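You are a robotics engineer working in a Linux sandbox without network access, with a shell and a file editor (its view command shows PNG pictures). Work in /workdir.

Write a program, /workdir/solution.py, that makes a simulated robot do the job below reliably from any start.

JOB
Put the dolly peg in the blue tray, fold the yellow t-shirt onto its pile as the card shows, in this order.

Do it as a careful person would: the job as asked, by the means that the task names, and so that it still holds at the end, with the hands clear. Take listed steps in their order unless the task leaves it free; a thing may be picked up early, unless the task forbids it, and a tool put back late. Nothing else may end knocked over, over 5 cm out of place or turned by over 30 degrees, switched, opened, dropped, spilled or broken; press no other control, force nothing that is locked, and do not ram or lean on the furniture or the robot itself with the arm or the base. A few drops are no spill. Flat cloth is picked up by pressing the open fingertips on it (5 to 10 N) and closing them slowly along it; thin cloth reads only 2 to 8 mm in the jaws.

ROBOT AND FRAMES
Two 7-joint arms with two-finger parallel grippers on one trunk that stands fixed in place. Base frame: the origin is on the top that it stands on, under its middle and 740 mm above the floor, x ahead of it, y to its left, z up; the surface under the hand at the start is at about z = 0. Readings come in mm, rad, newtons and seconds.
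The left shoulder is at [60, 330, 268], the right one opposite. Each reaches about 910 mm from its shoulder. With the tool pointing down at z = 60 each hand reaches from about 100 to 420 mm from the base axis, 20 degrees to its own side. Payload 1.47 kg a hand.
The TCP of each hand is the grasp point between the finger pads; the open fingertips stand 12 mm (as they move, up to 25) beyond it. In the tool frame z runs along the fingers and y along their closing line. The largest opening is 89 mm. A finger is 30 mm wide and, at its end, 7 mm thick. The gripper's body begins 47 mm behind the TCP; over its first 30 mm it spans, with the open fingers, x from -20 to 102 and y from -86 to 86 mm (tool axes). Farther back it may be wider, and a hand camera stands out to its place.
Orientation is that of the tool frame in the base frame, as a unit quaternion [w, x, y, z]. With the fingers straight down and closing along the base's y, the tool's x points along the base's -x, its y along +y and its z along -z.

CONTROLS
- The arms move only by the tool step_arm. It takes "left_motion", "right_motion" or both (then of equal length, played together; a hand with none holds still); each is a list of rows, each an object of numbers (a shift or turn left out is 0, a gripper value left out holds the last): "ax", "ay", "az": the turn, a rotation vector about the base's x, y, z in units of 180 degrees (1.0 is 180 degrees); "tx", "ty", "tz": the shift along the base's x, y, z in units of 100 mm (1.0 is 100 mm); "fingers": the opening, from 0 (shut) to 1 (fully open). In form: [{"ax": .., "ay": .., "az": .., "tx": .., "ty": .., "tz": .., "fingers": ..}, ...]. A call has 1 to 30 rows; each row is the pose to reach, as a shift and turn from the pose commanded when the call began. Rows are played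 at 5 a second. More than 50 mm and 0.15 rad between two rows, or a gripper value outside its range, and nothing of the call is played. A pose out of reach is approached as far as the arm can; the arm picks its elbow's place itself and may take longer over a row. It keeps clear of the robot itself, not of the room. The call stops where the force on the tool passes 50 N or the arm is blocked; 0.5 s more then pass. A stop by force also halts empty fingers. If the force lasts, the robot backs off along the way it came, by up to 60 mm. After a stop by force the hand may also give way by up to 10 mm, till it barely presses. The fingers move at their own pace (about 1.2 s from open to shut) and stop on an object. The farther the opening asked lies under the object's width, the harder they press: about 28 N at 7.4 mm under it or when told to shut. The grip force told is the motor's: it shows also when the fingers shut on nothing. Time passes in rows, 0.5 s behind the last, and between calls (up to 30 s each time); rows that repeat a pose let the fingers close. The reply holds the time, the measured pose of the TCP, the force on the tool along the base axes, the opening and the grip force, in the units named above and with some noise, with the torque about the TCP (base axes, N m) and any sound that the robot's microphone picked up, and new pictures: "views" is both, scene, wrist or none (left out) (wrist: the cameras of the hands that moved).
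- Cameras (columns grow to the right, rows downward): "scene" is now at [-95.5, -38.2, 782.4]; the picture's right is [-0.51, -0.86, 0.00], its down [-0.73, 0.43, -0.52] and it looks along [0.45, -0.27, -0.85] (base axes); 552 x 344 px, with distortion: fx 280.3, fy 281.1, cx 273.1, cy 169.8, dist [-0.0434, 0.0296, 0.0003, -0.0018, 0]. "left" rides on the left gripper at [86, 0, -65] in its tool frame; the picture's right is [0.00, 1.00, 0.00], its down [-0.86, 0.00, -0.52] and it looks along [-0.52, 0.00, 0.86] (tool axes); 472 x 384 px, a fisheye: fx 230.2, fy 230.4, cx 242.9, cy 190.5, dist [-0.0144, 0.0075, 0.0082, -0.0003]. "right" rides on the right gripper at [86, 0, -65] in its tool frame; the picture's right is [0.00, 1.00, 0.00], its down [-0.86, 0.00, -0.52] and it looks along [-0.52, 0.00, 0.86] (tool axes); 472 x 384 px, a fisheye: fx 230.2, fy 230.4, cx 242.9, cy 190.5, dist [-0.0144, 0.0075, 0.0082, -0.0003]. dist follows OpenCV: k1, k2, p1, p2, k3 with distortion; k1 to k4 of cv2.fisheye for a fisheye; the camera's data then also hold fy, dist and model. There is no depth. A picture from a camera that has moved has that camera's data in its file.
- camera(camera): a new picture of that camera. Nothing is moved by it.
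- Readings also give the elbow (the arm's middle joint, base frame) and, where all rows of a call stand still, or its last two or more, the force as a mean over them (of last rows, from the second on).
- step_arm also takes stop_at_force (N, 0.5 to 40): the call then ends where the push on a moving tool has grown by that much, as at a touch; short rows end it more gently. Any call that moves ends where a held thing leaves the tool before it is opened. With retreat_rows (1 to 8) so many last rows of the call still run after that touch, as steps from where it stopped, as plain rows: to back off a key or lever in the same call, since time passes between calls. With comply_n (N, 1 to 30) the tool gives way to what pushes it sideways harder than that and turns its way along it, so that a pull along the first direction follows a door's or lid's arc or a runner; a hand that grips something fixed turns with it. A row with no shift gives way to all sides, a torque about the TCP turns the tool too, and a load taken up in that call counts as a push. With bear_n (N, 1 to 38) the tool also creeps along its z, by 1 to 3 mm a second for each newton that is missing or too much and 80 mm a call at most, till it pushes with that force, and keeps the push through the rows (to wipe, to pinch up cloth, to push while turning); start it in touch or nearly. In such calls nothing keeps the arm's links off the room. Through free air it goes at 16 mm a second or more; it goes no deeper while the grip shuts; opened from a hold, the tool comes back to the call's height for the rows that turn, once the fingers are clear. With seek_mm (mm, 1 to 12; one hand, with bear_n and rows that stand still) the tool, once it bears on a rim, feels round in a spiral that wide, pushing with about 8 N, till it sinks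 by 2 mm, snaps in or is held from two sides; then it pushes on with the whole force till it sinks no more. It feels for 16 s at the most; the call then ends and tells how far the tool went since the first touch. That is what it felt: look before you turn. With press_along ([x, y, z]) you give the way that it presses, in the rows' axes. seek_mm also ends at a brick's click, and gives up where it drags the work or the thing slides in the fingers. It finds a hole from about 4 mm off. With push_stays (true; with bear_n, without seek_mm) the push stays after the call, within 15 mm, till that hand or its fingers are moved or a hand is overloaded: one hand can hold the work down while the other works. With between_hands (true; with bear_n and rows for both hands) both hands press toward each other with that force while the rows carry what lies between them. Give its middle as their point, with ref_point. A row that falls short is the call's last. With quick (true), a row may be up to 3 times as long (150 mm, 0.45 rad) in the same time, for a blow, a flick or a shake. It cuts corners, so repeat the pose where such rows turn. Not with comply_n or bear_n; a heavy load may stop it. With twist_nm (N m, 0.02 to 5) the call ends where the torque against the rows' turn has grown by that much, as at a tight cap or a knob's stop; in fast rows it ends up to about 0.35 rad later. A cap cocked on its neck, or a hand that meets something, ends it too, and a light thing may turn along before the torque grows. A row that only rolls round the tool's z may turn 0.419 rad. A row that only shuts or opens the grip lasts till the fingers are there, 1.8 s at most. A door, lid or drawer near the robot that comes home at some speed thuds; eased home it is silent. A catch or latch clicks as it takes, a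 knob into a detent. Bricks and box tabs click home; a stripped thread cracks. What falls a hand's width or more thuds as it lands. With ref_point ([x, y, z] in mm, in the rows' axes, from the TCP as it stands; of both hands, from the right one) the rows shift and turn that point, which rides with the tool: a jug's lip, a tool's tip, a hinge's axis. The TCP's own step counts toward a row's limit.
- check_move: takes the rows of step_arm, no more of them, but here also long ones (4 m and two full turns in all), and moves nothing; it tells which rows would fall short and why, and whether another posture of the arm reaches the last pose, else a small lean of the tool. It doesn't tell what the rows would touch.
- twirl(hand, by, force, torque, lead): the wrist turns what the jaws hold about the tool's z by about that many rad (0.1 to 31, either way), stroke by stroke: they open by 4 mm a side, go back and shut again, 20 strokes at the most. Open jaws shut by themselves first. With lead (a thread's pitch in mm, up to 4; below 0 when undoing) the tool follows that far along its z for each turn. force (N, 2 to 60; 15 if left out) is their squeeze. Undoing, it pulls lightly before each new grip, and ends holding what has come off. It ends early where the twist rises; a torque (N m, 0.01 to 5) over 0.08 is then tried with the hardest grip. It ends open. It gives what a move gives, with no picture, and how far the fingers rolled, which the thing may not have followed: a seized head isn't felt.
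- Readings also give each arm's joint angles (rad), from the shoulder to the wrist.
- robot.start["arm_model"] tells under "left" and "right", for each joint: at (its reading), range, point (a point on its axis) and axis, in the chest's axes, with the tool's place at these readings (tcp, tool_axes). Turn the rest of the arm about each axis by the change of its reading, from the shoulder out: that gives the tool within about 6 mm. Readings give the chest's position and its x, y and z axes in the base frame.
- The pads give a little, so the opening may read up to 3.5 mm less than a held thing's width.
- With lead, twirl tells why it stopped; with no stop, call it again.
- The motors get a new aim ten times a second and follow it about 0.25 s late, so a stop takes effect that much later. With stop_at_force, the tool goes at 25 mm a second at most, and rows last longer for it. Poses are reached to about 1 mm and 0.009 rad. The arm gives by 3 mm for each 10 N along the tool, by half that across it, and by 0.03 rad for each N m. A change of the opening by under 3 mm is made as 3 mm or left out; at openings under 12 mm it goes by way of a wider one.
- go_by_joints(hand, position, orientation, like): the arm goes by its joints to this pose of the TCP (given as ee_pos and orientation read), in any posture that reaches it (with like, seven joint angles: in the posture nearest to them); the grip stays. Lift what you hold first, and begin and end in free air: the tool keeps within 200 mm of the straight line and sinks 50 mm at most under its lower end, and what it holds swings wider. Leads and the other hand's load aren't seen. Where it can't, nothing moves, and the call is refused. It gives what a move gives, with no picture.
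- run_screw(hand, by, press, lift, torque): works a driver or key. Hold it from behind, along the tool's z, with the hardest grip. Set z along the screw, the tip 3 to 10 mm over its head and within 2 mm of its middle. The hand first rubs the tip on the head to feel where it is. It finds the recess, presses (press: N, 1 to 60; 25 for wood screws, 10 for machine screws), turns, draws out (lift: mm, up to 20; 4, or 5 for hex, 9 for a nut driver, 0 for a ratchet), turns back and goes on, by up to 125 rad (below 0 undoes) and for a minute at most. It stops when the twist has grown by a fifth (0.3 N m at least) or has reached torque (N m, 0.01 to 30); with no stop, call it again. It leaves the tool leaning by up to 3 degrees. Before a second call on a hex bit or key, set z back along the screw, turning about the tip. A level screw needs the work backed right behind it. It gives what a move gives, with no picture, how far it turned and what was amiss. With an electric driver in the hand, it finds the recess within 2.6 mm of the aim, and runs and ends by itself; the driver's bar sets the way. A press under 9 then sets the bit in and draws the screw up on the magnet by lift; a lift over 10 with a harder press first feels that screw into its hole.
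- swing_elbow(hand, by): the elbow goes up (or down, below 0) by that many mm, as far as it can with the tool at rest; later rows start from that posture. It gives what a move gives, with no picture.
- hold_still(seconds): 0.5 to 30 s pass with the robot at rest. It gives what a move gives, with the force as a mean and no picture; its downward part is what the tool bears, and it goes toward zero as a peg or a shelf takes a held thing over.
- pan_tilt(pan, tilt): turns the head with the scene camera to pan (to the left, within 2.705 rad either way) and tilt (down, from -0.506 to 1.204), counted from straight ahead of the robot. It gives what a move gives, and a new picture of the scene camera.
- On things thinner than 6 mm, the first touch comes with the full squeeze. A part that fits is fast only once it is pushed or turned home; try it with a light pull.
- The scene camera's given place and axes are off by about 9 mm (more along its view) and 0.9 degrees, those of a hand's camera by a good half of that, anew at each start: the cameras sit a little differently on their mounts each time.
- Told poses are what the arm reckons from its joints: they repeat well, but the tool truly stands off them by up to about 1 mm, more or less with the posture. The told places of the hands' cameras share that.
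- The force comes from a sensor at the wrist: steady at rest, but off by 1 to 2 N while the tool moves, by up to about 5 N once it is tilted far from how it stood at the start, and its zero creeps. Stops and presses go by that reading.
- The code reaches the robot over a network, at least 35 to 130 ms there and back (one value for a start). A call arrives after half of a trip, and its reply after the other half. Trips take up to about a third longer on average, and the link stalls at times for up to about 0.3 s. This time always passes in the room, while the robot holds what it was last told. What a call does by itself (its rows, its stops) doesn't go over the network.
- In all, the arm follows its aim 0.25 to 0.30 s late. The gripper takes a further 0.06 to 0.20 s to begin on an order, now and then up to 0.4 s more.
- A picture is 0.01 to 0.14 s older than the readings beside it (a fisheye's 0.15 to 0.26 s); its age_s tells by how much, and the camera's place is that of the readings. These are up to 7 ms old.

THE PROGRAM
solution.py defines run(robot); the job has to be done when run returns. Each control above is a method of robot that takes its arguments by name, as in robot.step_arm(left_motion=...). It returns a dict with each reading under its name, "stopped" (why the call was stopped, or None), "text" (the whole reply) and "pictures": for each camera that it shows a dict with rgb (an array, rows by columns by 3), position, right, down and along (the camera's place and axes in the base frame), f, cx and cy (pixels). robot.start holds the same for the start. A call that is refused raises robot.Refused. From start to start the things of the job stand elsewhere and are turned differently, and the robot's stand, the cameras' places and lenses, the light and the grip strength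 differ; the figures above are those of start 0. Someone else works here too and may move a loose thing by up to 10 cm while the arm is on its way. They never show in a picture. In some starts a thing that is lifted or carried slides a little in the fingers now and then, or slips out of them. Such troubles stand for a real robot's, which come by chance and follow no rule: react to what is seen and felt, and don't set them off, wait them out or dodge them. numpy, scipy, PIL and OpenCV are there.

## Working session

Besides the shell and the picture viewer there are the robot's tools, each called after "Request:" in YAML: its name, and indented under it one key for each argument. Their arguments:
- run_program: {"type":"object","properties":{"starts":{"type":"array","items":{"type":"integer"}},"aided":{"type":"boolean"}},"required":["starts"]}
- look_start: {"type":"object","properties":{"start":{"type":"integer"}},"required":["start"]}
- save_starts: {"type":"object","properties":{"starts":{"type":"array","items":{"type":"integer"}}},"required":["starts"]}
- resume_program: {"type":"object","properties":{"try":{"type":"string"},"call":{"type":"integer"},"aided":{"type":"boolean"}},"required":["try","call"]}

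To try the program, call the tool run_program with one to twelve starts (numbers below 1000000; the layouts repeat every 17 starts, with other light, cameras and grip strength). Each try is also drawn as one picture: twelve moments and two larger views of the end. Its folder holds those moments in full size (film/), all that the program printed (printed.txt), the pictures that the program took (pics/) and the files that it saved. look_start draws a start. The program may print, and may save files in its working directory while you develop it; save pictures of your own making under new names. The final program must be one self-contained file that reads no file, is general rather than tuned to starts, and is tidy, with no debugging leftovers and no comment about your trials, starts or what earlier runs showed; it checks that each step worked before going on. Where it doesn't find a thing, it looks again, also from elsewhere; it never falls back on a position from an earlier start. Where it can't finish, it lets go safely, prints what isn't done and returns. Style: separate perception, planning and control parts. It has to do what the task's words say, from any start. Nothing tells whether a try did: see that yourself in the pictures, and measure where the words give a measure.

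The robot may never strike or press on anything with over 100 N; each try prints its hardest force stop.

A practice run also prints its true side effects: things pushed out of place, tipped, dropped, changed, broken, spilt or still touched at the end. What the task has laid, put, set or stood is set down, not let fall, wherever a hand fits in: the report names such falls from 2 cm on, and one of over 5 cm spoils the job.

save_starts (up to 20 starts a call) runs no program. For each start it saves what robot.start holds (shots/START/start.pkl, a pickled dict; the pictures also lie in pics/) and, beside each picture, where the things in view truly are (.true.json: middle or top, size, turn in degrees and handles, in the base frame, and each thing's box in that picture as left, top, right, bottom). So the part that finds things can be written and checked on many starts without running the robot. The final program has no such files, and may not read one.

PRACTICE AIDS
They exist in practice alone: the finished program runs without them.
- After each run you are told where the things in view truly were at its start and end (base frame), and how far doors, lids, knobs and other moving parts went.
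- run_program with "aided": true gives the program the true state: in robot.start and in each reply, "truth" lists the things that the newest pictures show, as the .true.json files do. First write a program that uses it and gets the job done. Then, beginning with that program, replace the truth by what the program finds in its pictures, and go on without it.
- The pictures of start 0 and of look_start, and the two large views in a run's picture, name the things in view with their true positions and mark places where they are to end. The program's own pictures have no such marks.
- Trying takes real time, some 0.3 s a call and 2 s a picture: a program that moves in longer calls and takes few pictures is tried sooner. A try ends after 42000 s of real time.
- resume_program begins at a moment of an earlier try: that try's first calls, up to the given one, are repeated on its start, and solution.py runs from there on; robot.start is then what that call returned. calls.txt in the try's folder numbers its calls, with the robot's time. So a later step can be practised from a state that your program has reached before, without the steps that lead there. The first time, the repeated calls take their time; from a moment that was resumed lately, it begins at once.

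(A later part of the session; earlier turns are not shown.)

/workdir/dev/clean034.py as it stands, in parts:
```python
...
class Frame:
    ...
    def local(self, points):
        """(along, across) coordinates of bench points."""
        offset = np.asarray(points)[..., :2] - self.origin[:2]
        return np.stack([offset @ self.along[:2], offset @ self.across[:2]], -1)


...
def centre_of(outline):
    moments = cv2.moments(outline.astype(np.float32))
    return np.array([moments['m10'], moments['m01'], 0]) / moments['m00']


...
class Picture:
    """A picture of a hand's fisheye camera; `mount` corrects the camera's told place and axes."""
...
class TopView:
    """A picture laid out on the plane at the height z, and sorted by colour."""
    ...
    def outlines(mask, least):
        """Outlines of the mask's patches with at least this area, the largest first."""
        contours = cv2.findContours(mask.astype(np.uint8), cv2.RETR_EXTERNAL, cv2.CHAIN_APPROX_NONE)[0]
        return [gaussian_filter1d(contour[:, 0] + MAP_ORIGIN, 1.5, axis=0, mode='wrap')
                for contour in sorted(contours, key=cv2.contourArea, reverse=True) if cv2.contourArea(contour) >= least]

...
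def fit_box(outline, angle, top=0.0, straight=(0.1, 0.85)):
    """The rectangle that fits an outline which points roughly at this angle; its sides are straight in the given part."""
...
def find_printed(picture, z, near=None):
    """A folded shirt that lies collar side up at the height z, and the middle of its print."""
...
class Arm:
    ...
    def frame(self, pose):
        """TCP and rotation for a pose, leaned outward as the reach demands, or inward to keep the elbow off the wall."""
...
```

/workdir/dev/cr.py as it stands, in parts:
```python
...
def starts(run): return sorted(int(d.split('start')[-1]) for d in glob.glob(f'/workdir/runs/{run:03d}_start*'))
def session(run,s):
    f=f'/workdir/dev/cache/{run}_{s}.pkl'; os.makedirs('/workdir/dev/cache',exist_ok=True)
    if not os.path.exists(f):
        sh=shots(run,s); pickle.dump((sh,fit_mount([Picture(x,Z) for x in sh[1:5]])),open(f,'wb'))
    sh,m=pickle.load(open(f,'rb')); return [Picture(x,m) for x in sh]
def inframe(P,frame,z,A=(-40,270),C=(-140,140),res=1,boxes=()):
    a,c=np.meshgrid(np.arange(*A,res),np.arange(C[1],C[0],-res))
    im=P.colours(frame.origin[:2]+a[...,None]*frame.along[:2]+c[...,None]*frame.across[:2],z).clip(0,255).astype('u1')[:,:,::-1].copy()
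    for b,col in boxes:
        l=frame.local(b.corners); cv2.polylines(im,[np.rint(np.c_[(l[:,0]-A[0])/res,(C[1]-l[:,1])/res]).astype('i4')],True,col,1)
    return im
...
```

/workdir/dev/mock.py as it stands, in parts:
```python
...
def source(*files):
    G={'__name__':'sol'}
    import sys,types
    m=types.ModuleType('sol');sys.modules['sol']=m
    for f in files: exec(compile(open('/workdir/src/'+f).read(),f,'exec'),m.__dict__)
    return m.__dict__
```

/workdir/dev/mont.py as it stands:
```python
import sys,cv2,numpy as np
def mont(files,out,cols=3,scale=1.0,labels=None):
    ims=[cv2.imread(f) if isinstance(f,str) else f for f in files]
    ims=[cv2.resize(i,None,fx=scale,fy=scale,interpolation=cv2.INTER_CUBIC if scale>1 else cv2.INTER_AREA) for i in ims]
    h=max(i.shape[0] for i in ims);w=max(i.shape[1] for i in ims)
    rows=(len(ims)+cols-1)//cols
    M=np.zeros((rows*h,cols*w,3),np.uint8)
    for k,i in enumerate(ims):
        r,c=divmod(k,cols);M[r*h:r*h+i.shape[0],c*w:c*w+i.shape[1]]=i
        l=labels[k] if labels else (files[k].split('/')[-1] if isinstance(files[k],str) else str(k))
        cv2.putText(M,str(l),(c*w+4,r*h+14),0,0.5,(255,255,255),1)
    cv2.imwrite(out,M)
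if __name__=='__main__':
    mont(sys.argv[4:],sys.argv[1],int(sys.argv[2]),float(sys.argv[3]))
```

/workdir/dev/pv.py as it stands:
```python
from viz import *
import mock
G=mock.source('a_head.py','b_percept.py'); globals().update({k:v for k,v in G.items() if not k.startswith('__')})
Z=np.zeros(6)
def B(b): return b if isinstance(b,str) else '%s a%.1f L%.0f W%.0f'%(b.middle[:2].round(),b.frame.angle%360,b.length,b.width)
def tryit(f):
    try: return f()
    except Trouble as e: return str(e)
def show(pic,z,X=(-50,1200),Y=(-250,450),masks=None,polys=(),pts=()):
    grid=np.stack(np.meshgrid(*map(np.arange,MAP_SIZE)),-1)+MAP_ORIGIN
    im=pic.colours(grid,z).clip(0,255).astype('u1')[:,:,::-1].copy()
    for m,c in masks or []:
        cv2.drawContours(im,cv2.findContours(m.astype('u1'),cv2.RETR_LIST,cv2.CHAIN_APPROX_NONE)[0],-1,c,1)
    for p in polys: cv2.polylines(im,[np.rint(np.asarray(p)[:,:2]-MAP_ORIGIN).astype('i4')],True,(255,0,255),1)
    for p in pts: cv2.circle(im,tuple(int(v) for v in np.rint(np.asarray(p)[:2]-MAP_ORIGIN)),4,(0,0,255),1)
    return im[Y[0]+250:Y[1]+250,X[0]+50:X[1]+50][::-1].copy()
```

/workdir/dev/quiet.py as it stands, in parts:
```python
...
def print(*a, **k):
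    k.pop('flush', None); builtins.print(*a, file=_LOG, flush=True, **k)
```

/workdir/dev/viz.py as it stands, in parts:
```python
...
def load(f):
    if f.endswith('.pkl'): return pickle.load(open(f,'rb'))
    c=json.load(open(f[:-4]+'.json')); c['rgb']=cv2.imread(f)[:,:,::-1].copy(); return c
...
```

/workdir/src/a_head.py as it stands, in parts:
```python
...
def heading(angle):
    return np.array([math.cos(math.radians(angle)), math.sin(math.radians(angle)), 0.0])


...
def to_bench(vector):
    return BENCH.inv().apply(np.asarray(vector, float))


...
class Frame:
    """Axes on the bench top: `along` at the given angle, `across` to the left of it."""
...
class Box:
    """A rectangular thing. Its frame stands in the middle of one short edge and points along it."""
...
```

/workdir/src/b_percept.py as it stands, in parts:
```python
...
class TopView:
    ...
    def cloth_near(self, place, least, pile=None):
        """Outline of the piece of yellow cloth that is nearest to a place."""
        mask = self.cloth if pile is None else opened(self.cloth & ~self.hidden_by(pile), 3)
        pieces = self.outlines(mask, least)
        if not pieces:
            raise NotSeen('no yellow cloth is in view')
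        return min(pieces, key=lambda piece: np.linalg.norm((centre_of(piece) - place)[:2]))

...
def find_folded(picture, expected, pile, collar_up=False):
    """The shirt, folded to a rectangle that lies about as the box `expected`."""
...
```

```bash
cd /workdir/dev; export PYTHONPATH=.:$PYTHONPATH; cat > t56.py <<'E'
import pickle,cv2,numpy as np
from mont import mont
D=pickle.load(open('cache/t55.pkl','rb'))
N=[n for n in D if n[:3] in('029','030')]
def box(im):
    im=im.copy(); cv2.rectangle(im,(25-5,125-94),(25+224,125+94),(0,0,255),1); return im
mont([box(D[n][0]['e']) for n in N],'m1.png',6,1,[n[1:3]+n[-3:] for n in N])
mont([D[n][0]['f'] for n in N],'m2.png',6,1,[n[1:3]+n[-3:] for n in N])
E
python t56.py
```

```text
(no output)
```

View /workdir/dev/m1.png

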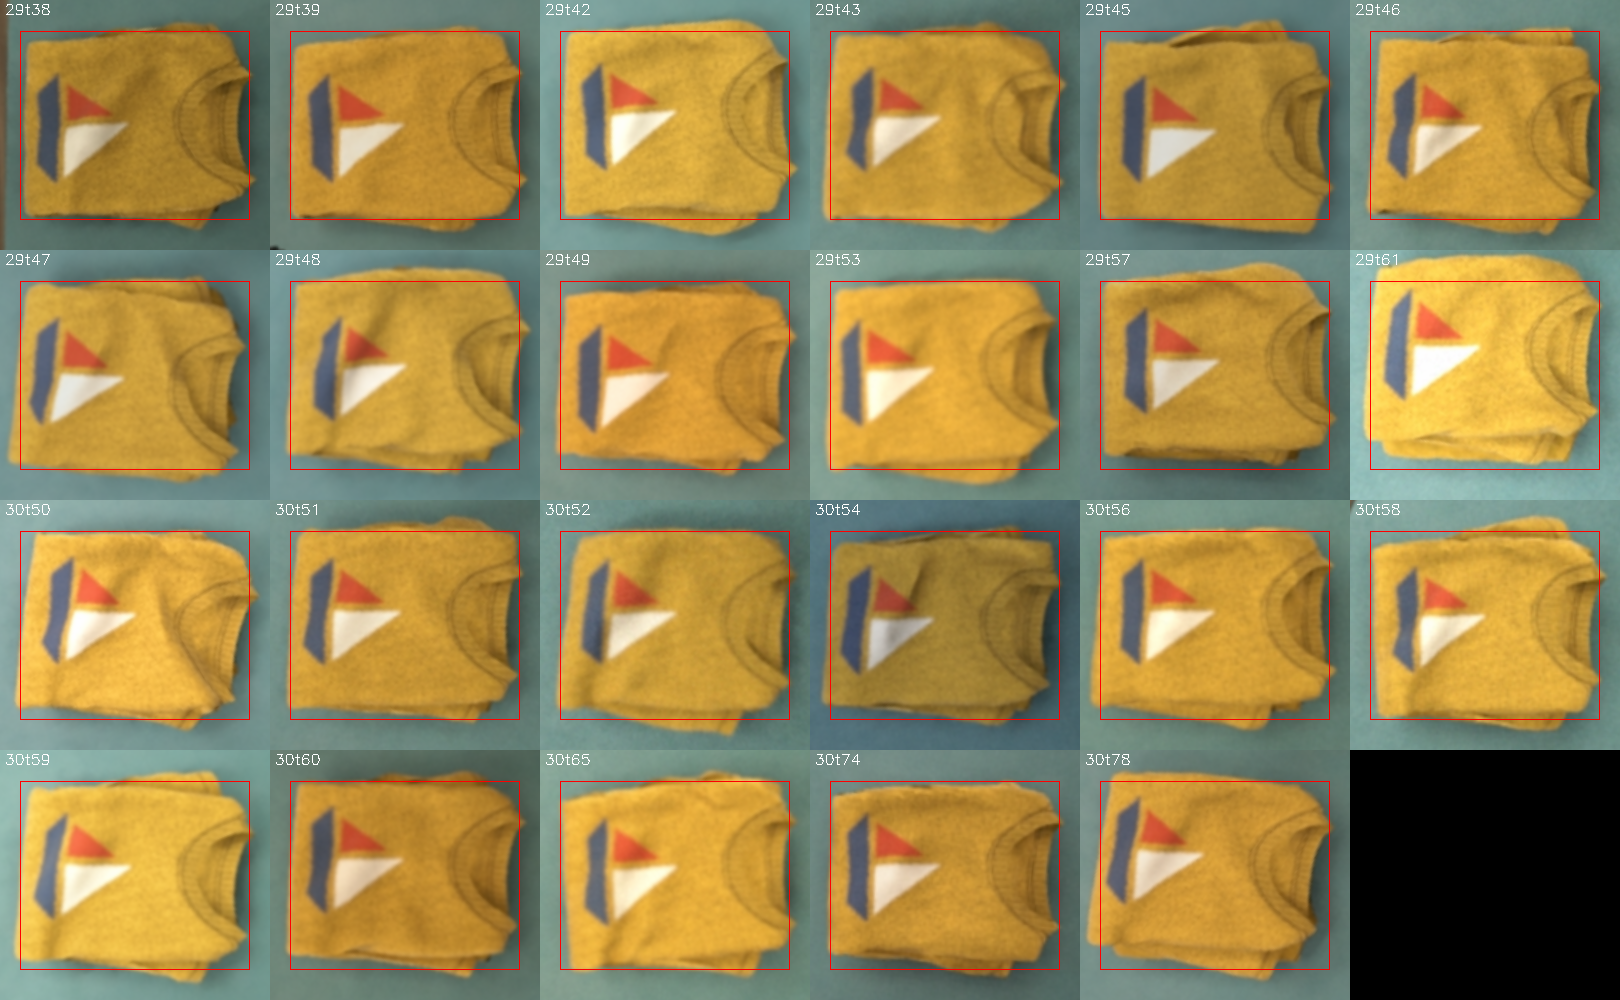

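View /workdir/dev/m2.png

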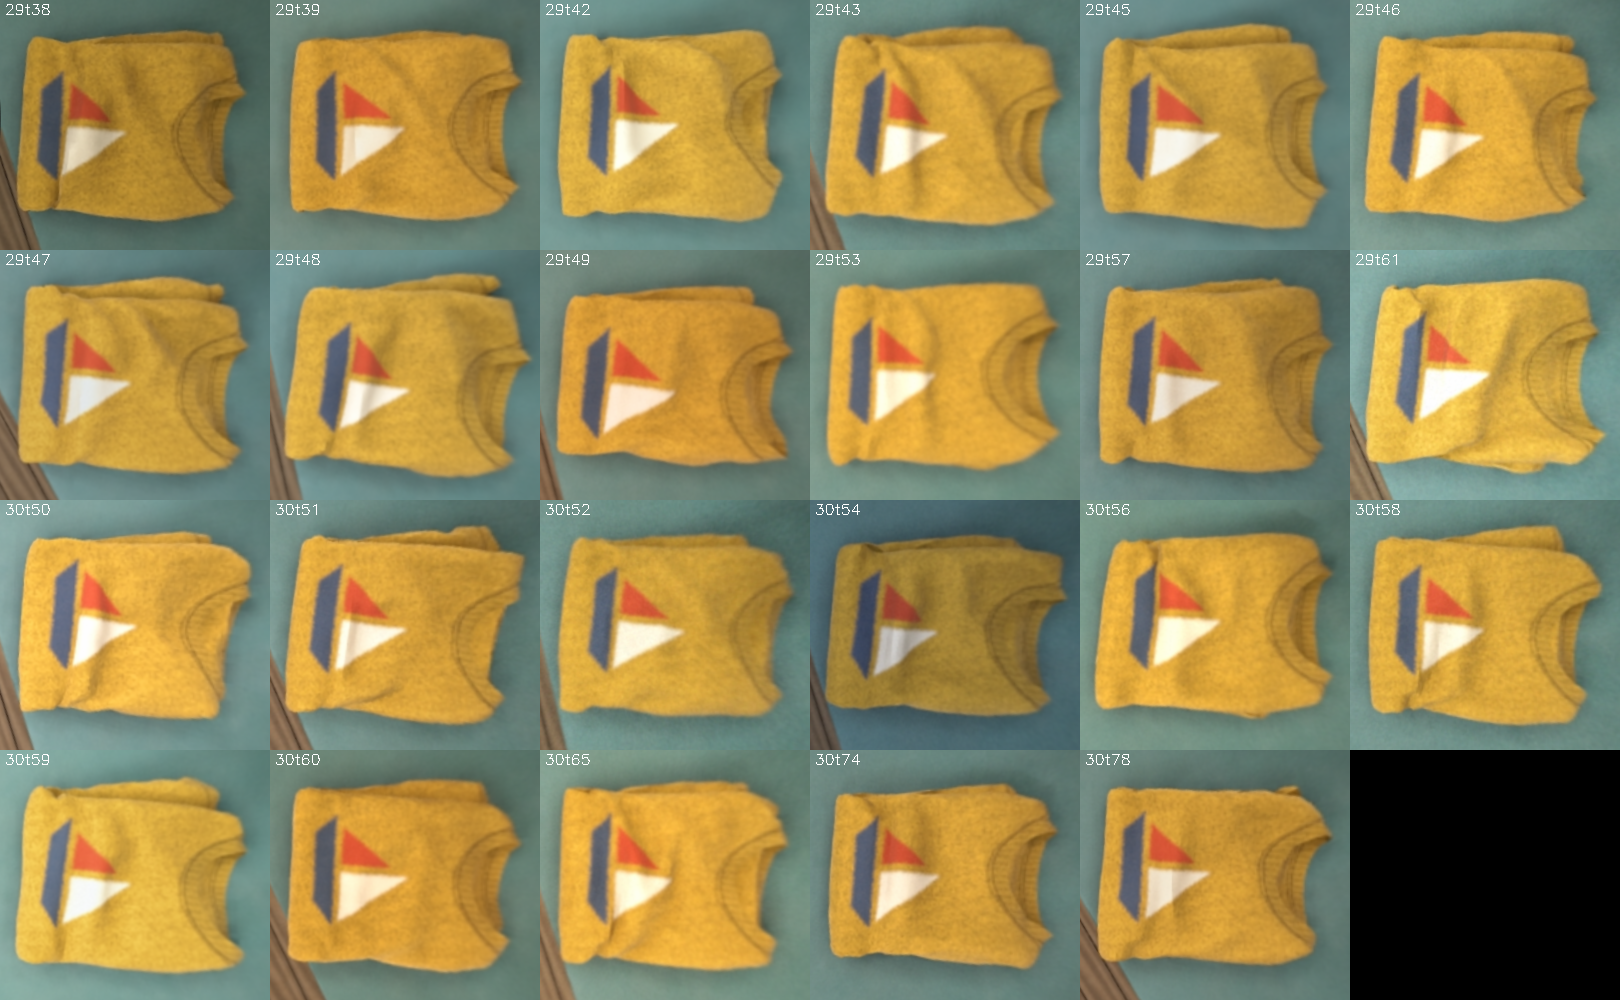

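```bash
cd /workdir/dev; export PYTHONPATH=.:$PYTHONPATH; cat > meas.py <<'E'
from cr import *
def measure(pe,pile,z=49):
    """silhouette of the stack: size, worst edge against the pile's (189x229) and how far it sticks out of its own rectangle"""
    v=TopView(pe,z); o=min(v.outlines(v.cloth,15000),key=lambda o:np.linalg.norm(centre_of(o)-pile.middle))
    b=fit_box(o,pile.frame.angle,z,straight=(0.08,0.78))
    a,c=b.frame.local(o).T
    st=np.arange(15,185,6); hi=np.array([c[np.abs(a-x)<4].max() for x in st]); lo=np.array([c[np.abs(a-x)<4].min() for x in st])
    pa,pc=pile.frame.local(o).T; pa=pa+(229-pile.length)/2
    return dict(W=np.median(hi-lo),Wmax=np.ptp(c),L=np.ptp(a),far=c.max()-np.median(hi),near=np.median(lo)-c.min(),ang=(b.frame.angle-pile.frame.angle+180)%360-180,
                e_far=pc.max()-94.5,e_near=-94.5-pc.min(),e_fold=-pa.min(),e_collar=pa.max()-229)
def table(items):
    R=[]
    for n,pe,pile in items:
        m=measure(pe,pile); R.append(list(m.values())); print('%-12s'%n,' '.join('%8.0f'%v for v in R[-1]))
    R=np.array(R); print(' '*12,' '.join('%8s'%k for k in m)); print('%-12s'%'mean',' '.join('%8.1f'%v for v in R.mean(0))); print('%-12s'%'std',' '.join('%8.1f'%v for v in R.std(0)));print()
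def dbg(run):
    out=[]
    for d in sorted(glob.glob(f'/workdir/runs/{run:03d}_*')):
        fs=sorted(glob.glob(d+'/*.pkl'))
        def get(n,k=-1):
            x=pickle.load(open([f for f in fs if n in f][k],'rb')); return Picture(x,x['mount'])
        try: out.append((d[-11:],get('see_stacked'),find_printed(get('see_flipped',-2),37,np.array([950.,150,0]))[0]))
        except IndexError: pass
    return out
def clean(run): return [(str(s),session(run,s)[-1],find_printed(session(run,s)[-5],37,np.array([950.,150,0]))[0]) for s in starts(run)]
if __name__=='__main__':
    import sys
    for r in map(int,sys.argv[1:]): table(dbg(r) or clean(r))
E
python meas.py 29 30 34
```

```text
029_start38       191      207      232        5       12        2        8        9       -4        7
029_start39       194      206      237        5        7        0        5       12       -0        8
029_start42       202      217      236        7        8       -2       12       16       -3        8
029_start43       196      210      241        7        7       -0        9       12        6        7
029_start45       196      215      236        7       11        2       11       14        1        4
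029_start46       195      208      229        8        5       -2        3       14        3        2
029_start47       197      206      234        4        5       -1        5       12       11       -3
029_start48       198      206      240        1        6       -2       15        3        3       11
029_start49       174      194      237        6       13       -1       -1        5        3        7
029_start53       220      261      258       19       30      -31        2       14        3       -0
029_start57       190      204      233        6        8        2       18       -4       -3        8
029_start61       206      211      237        2        4        0       27       -6        5        3
                    W     Wmax        L      far     near      ang    e_far   e_near   e_fold e_collar
mean            196.5    211.9    237.6      6.5      9.7     -2.8      9.5      8.5      2.0      5.2
std              10.2     15.7      6.9      4.3      6.7      8.5      7.4      6.9      4.1      4.0

030_start50       185      199      235        5        9       -4        1       10        4       10
030_start51       192      206      235        6        9        0       15        3        2        4
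030_start52       199      206      231        4        3       -5        3       15        3        7
030_start54       180      200      238        9       11       -1        5        5        8        2
030_start56       190      204      244        6        8       -3        3       10        9        6
030_start58       195      215      235        9       10        3       14       11       -3        7
030_start59       189      212      236        9       13       -1       10       13        5        5
030_start60       189      206      234        6       13       -1       10        7        3        5
030_start65       190      207      235        5       12        3       10        6       -2        7
030_start74       179      196      233        7       10       -3       -0        8        2        4
030_start78       192      198      230        1        5       -7        9       10       12        4
                    W     Wmax        L      far     near      ang    e_far   e_near   e_fold e_collar
mean            189.3    204.4    235.2      6.2      9.3     -1.8      7.3      8.9      3.9      5.5
std               5.7      5.4      3.4      2.4      3.1      3.1      4.9      3.4      4.2      2.0

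93                187      201      242        6        7        1       14       -3        4        8
94                183      204      231       11       10       -0        6        8       -2        4
96                188      193      229        3        1        0       12       -7       -2        1
97                209      217      242        3        5       -1       -8       35        0       13
99                188      202      234        3       11        3       12        0       -3       11
101               196      215      241        7       11       -2       10       15        1        9
102               186      197      240        7        2        3        2        7        0       11
106               185      201      234        8        8        3       10        1       -3       12
107               195      205      243        5        5       -2        1       14        7        8
108               181      194      232        5        7       -6       -3       12       11        3
112               190      202      239        6        6        4       16       -2       -2       11
120               193      213      235        9       11        3       10       13       -1        9
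                    W     Wmax        L      far     near      ang    e_far   e_near   e_fold e_collar
mean            190.1    203.5    236.8      6.3      7.0      0.6      6.8      7.9      1.0      8.4
std               7.1      7.4      4.7      2.4      3.3      2.9      6.9     10.9      4.1      3.7
```

```bash
cd /workdir/dev; export PYTHONPATH=.:$PYTHONPATH; cat > t57.py <<'E'
from pv import *
R={93:([698,-564,54],[[675,-679,43],[586,-590,46],[734,-605,50],[617,-540,61],[606,-643,43]],[682,-572],137),
94:([749,-591,55],[[685,-691,43],[638,-586,46],[754,-649,50],[684,-557,65],[638,-623,43]],[739,-597],111),
96:([750,-620,53],[[730,-741,45],[656,-685,46],[771,-679,51],[675,-614,63],[676,-703,44]],[733,-619],143),
97:([671,-534,52],[[682,-642,43],[580,-569,45],[716,-588,50],[586,-553,56],[581,-619,36]],[698,-562],147),
99:([794,-579,54],[[742,-687,43],[682,-605,46],[831,-629,52],[723,-566,56],[701,-651,43]],[783,-580],125),
101:([814,-555,54],[[764,-650,47],[693,-561,46],[847,-610,50],[739,-544,56],[732,-643,43]],[804,-559],132),
102:([731,-526,55],[[684,-615,43],[637,-519,49],[701,-601,48],[676,-473,62],[615,-568,43]],[725,-537],108),
106:([802,-509,54],[[790,-622,43],[701,-552,46],[838,-566,51],[722,-500,56],[720,-593,43]],[797,-512],135),
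107:([766,-541,54],[[793,-664,43],[678,-582,52],[819,-582,51],[691,-551,57],[708,-654,43]],[760,-553],152),
108:([754,-604,54],[[761,-712,44],[669,-675,52],[791,-654,50],[680,-617,67],[706,-710,43]],[752,-619],163),
112:([778,-605,55],[[708,-672,43],[681,-588,45],[771,-672,51],[713,-562,66],[667,-646,43]],[768,-602],103),
120:([727,-572,53],[[699,-692,43],[610,-579,46],[720,-631,47],[661,-542,59],[629,-638,43]],[725,-583],122)}
M=[]
for s,(m,p,c,y) in R.items():
    a=y+135;c=to_bench([*c,0]);fr=Frame(c-114.5*heading(a),a); M.append(np.r_[fr.local(to_bench(m)),fr.local(to_bench(p)).ravel()])
    print(s,'mid',fr.local(to_bench(m)).round(),'pts',fr.local(to_bench(p)).round().astype(int).tolist(),[q[2] for q in p])
print(np.delete(M,3,0).mean(0).round())
E
python t57.py; cat > t58.py <<'E'
from cr import *
import mock
GG=mock.source("a_head.py","b_percept.py","c_plan.py")
def dbgpics(d):
    fs=sorted(glob.glob(d+'/*.pkl'))
    def get(n,k=-1):
        x=pickle.load(open([f for f in fs if n in f][k],'rb')); return Picture(x,x['mount'])
    return get('see_flipped',-2),get('see_flipped')
items=[('34t%d'%s,lambda s=s:[session(34,s)[k] for k in (-5,-4)]) for s in starts(34)]
items+=[('29t'+d[-2:],lambda d=d:dbgpics(d)) for d in sorted(glob.glob('/workdir/runs/029_*'))]
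ims=[];lab=[]
for name,g in items:
    ppile,pf=g()
    pile,mark=find_printed(ppile,37,np.array([950.,150,0]))
    f=find_folded(pf,GG["plan_flip_goal"](Box(Frame(np.zeros(3),0),220,180,14),pile),pile,collar_up=True)
    v=TopView(pf,14); a,c=f.frame.local(v.cloth_near(f.middle,20000,pile)).T
    e=lambda x,w:np.median(c[(np.abs(a-x)<w)&(c>0)])
    est=[np.interp(.55*f.length,[20,f.length-k],[e(20,5),e(f.length-k,3)]) for k in (20,24,28)]
    print(name,'bulge %.0f'%f.bulge,'offset',(f.flank-np.array(est)).round())
    im=inframe(pf,f.frame,14,A=(-20,250),C=(-125,125)); cv2.circle(im,(int(20+.55*f.length),int(125-est[1])),3,(0,0,255),-1); ims.append(im); lab.append(name)
mont(ims,'m1.png',6,1,lab)
E
python t58.py
```

```text
93 mid [98.  6.] pts [[198, 68], [193, -58], [103, 61], [135, -69], [218, -7]] [43, 46, 50, 61, 43]
94 mid [103.  -2.] pts [[199, 68], [205, -46], [119, 54], [152, -57], [218, -12]] [43, 46, 50, 65, 43]
96 mid [105.  14.] pts [[214, 71], [214, -22], [140, 66], [145, -49], [216, 5]] [45, 46, 51, 63, 44]
97 mid [106. -38.] pts [[190, 30], [185, -95], [127, 29], [168, -99], [226, -67]] [43, 45, 50, 56, 36]
99 mid [105.   5.] pts [[209, 64], [212, -37], [103, 68], [156, -46], [222, 11]] [43, 46, 52, 56, 43]
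101 mid [104.   4.] pts [[205, 41], [198, -73], [117, 67], [153, -55], [224, 14]] [47, 46, 50, 56, 43]
102 mid [105.  -9.] pts [[178, 62], [193, -44], [157, 53], [141, -76], [229, -5]] [43, 49, 48, 62, 43]
106 mid [109.   1.] pts [[197, 73], [211, -40], [124, 67], [159, -62], [226, 3]] [43, 46, 51, 56, 43]
107 mid [101.  -0.] pts [[197, 81], [179, -59], [112, 66], [145, -62], [228, 2]] [43, 52, 51, 57, 43]
108 mid [100.  -2.] pts [[201, 36], [192, -63], [137, 48], [134, -69], [215, -17]] [44, 52, 50, 67, 43]
112 mid [105.   5.] pts [[189, 55], [196, -33], [127, 69], [159, -51], [223, 20]] [43, 45, 51, 66, 43]
120 mid [107.  -8.] pts [[194, 79], [210, -64], [144, 38], [147, -69], [225, -4]] [43, 46, 47, 59, 43]
[104.   1. 198.  63. 200. -49. 126.  60. 148. -60. 222.   1.]
34t93 bulge 21 offset [24. 24. 24.]
34t94 bulge 27 offset [20. 20. 19.]
34t96 bulge 12 offset [48.  2.  1.]
34t97 bulge 39 offset [35. 34. 34.]
34t99 bulge 9 offset [46.  2.  1.]
34t101 bulge 7 offset [4. 3. 2.]
34t102 bulge 33 offset [24. 24. 23.]
34t106 bulge 21 offset [15. 14. 13.]
34t107 bulge 6 offset [4. 3. 3.]
34t108 bulge 13 offset [10.  9.  9.]
34t112 bulge 12 offset [5. 3. 2.]
34t120 bulge 25 offset [58. 19. 18.]
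29t38 bulge 14 offset [9. 3. 2.]
29t39 bulge 16 offset [53.  8.  8.]
29t42 bulge 1 offset [-1. -2. -2.]
29t43 bulge 17 offset [15. 14. 14.]
29t45 bulge 25 offset [17. 16. 16.]
29t46 bulge 13 offset [11.  8.  5.]
29t47 bulge 16 offset [13. 13.  8.]
29t48 bulge 29 offset [21. 19. 12.]
29t49 bulge 18 offset [18. 17. 16.]
29t53 bulge 8 offset [45.  2.  2.]
29t57 bulge 16 offset [9. 8. 7.]
29t61 bulge 15 offset [42. 50.  5.]
```

View /workdir/dev/m1.png

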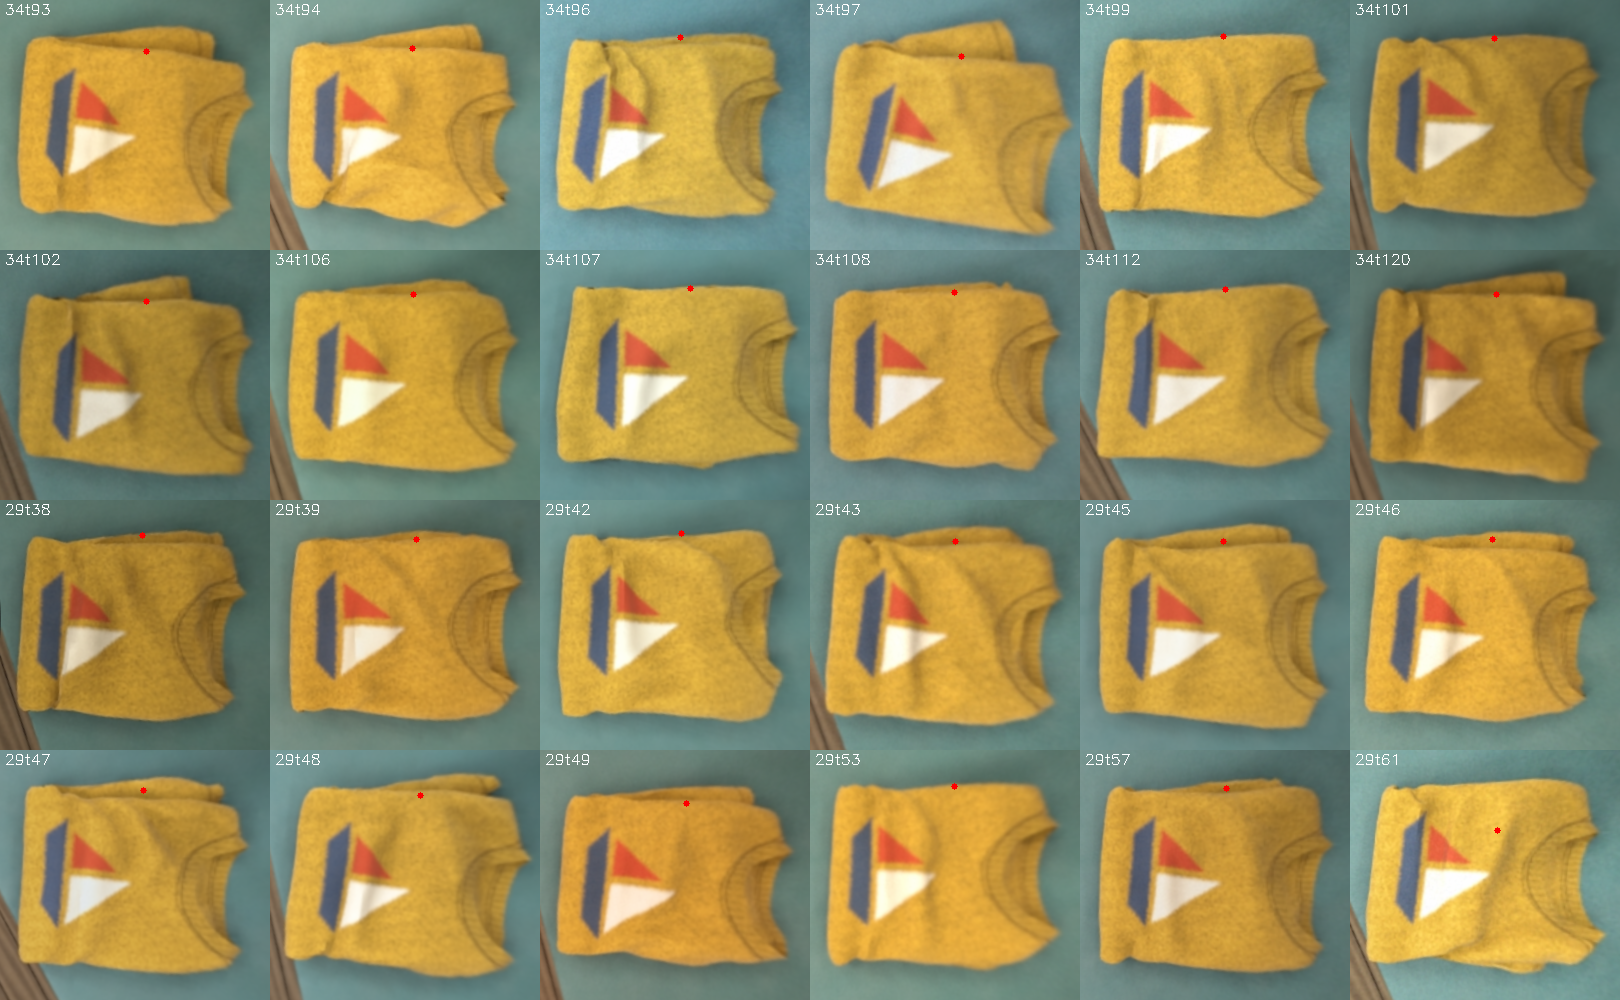

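```bash
cd /workdir/dev; export PYTHONPATH=.:$PYTHONPATH; cat > t59.py <<'E'
from cr import *
P=session(34,96)
pile,_=find_printed(P[-5],37)
a=inframe(P[-5],pile.frame,37,A=(-30,250),C=(-120,120),res=.5)
b=inframe(P[-1],pile.frame,52,A=(-30,250),C=(-120,120),res=.5)
ims=[cv2.resize(p.shot['rgb'][::-1,::-1,::-1],None,fx=1.25,fy=1.25,interpolation=cv2.INTER_CUBIC) for p in P[9:13]]
mont([a,b]+ims,'m1.png',3,1)
E
python t59.py; ls /workdir/pics /workdir/dev/*.png | head -30; ls /workdir/runs/00[3-5]*/ /workdir/runs/00[3-5]*/pics 2>/dev/null | head -40
```

```text
/workdir/dev/m1.png
/workdir/dev/m2.png
/workdir/dev/m3.png

/workdir/pics:
/workdir/runs/003_start0/:
calls.txt
card1.pkl
card2.pkl
film.png
pile1.pkl
printed.txt
sc1.pkl
shirt1.pkl
solution.py

/workdir/runs/004_start0/:
calls.txt
card1.pkl
card2.pkl
film.png
pile1.pkl
pile2.pkl
printed.txt
sc1.pkl
shirt1.pkl
shirt2.pkl
solution.py

/workdir/runs/005_start0/:
calls.txt
film.png
printed.txt
solution.py
```

```bash
cd /workdir/dev; python - <<'E'
import pickle,cv2,numpy as np
from mont import mont
ims=[]
for n in ('card1','card2'):
    x=pickle.load(open(f'/workdir/runs/004_start0/{n}.pkl','rb'))
    x=x.get('pictures',x); x=x.get('right',x)
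    ims.append(x['rgb'][::-1,::-1,::-1].copy())
mont(ims,'m2.png',2,1.8)
E
```

```text
Traceback (most recent call last):
  File "<stdin>", line 7, in <module>
IndexError: only integers, slices (`:`), ellipsis (`...`), numpy.newaxis (`None`) and integer or boolean arrays are valid indices
```

```bash
cd /workdir/dev; python - <<'E'
import pickle,cv2,numpy as np
from mont import mont
ims=[]
def rgb(x):
    if isinstance(x,dict):
        if 'rgb' in x: return x['rgb']
        for v in x.values():
            r=rgb(v)
            if r is not None: return r
for n in ('card1','card2'):
    x=rgb(pickle.load(open(f'/workdir/runs/004_start0/{n}.pkl','rb')))
    ims.append(x[:,:,::-1].copy())
mont(ims,'m2.png',2,1.8)
E
```

```text
(no output)
```

View /workdir/dev/m2.png

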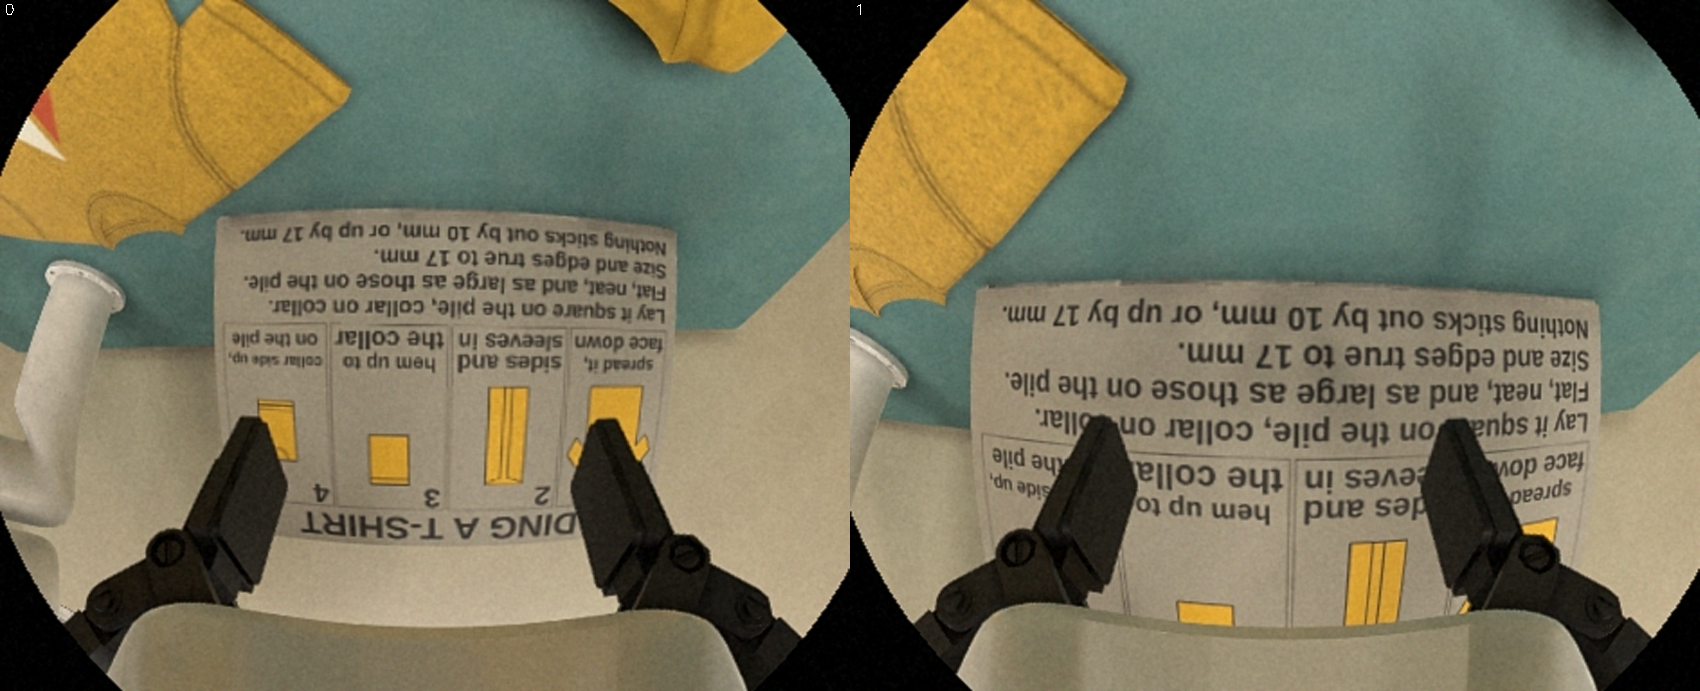

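View /workdir/dev/m1.png

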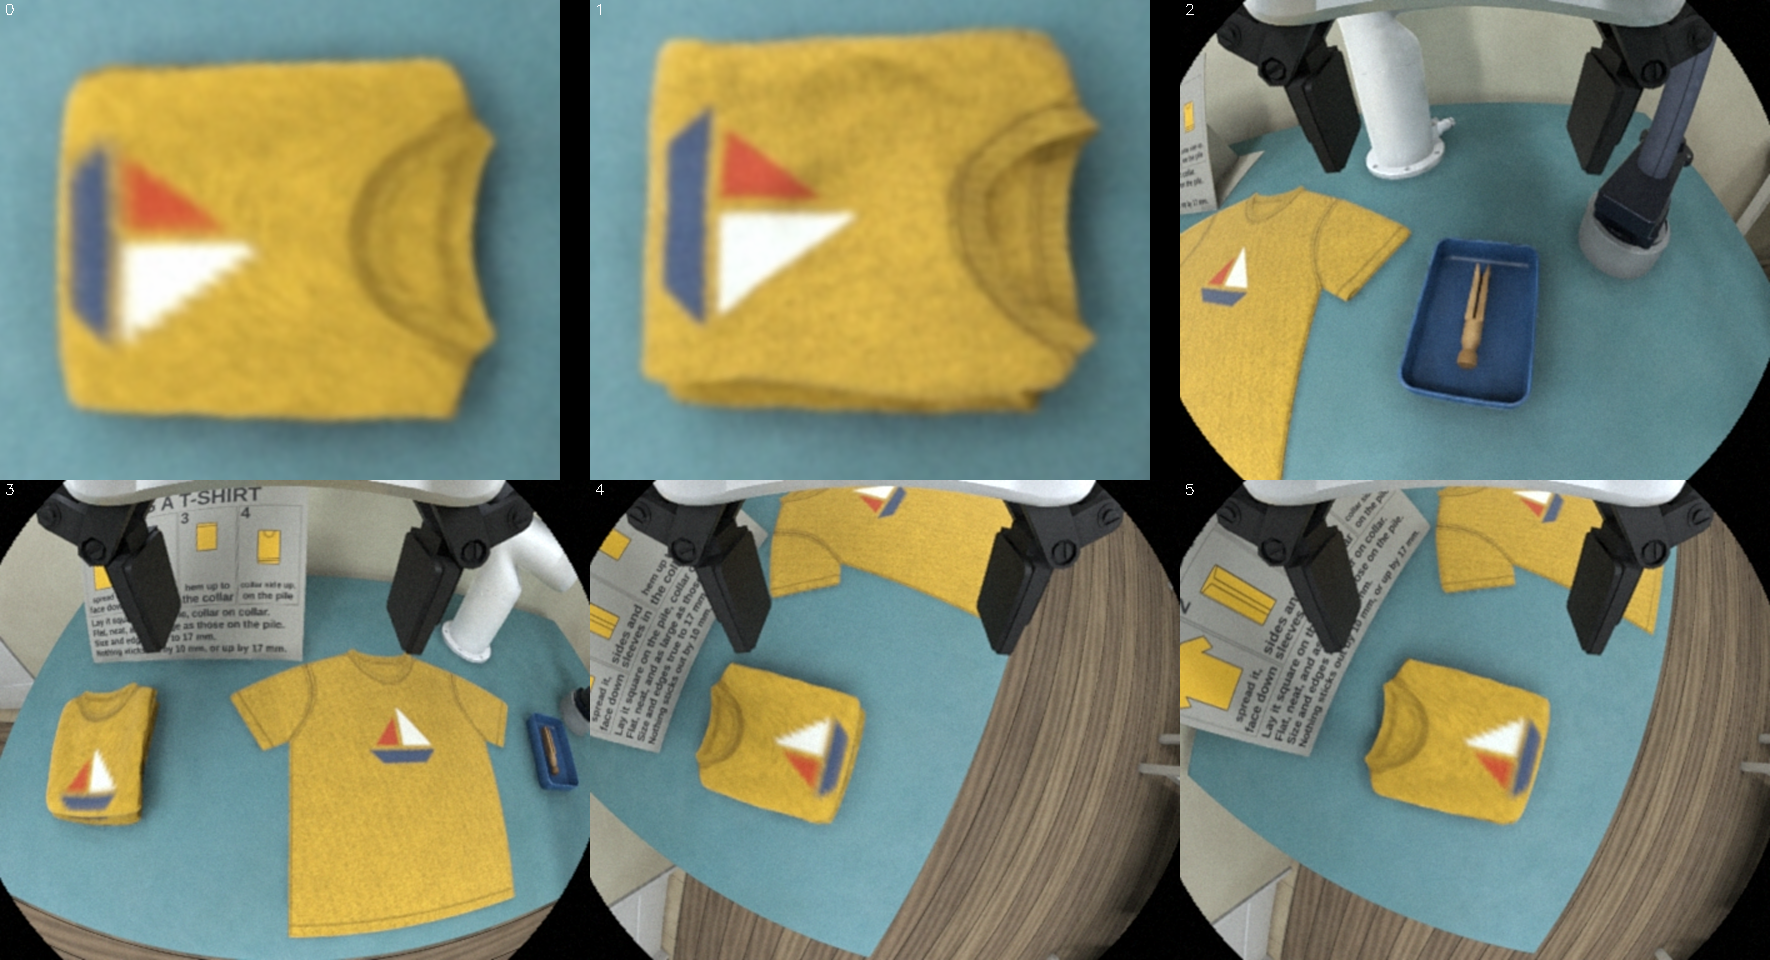

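```bash
cd /workdir; ls; wc -l src/*.py solution.py; cmp solution.py dev/clean034.py && echo same; nproc; uptime
```

```text
__pycache__
dev
pics
runs
shots
solution.py
src
start0
   138 src/a_head.py
   314 src/b_percept.py
   231 src/c_plan.py
   244 src/d_control.py
   251 src/e_job.py
  1178 solution.py
  2356 total
same
2
 18:19:51 up  5:11,  0 users,  load average: 0.13, 0.22, 0.12
```

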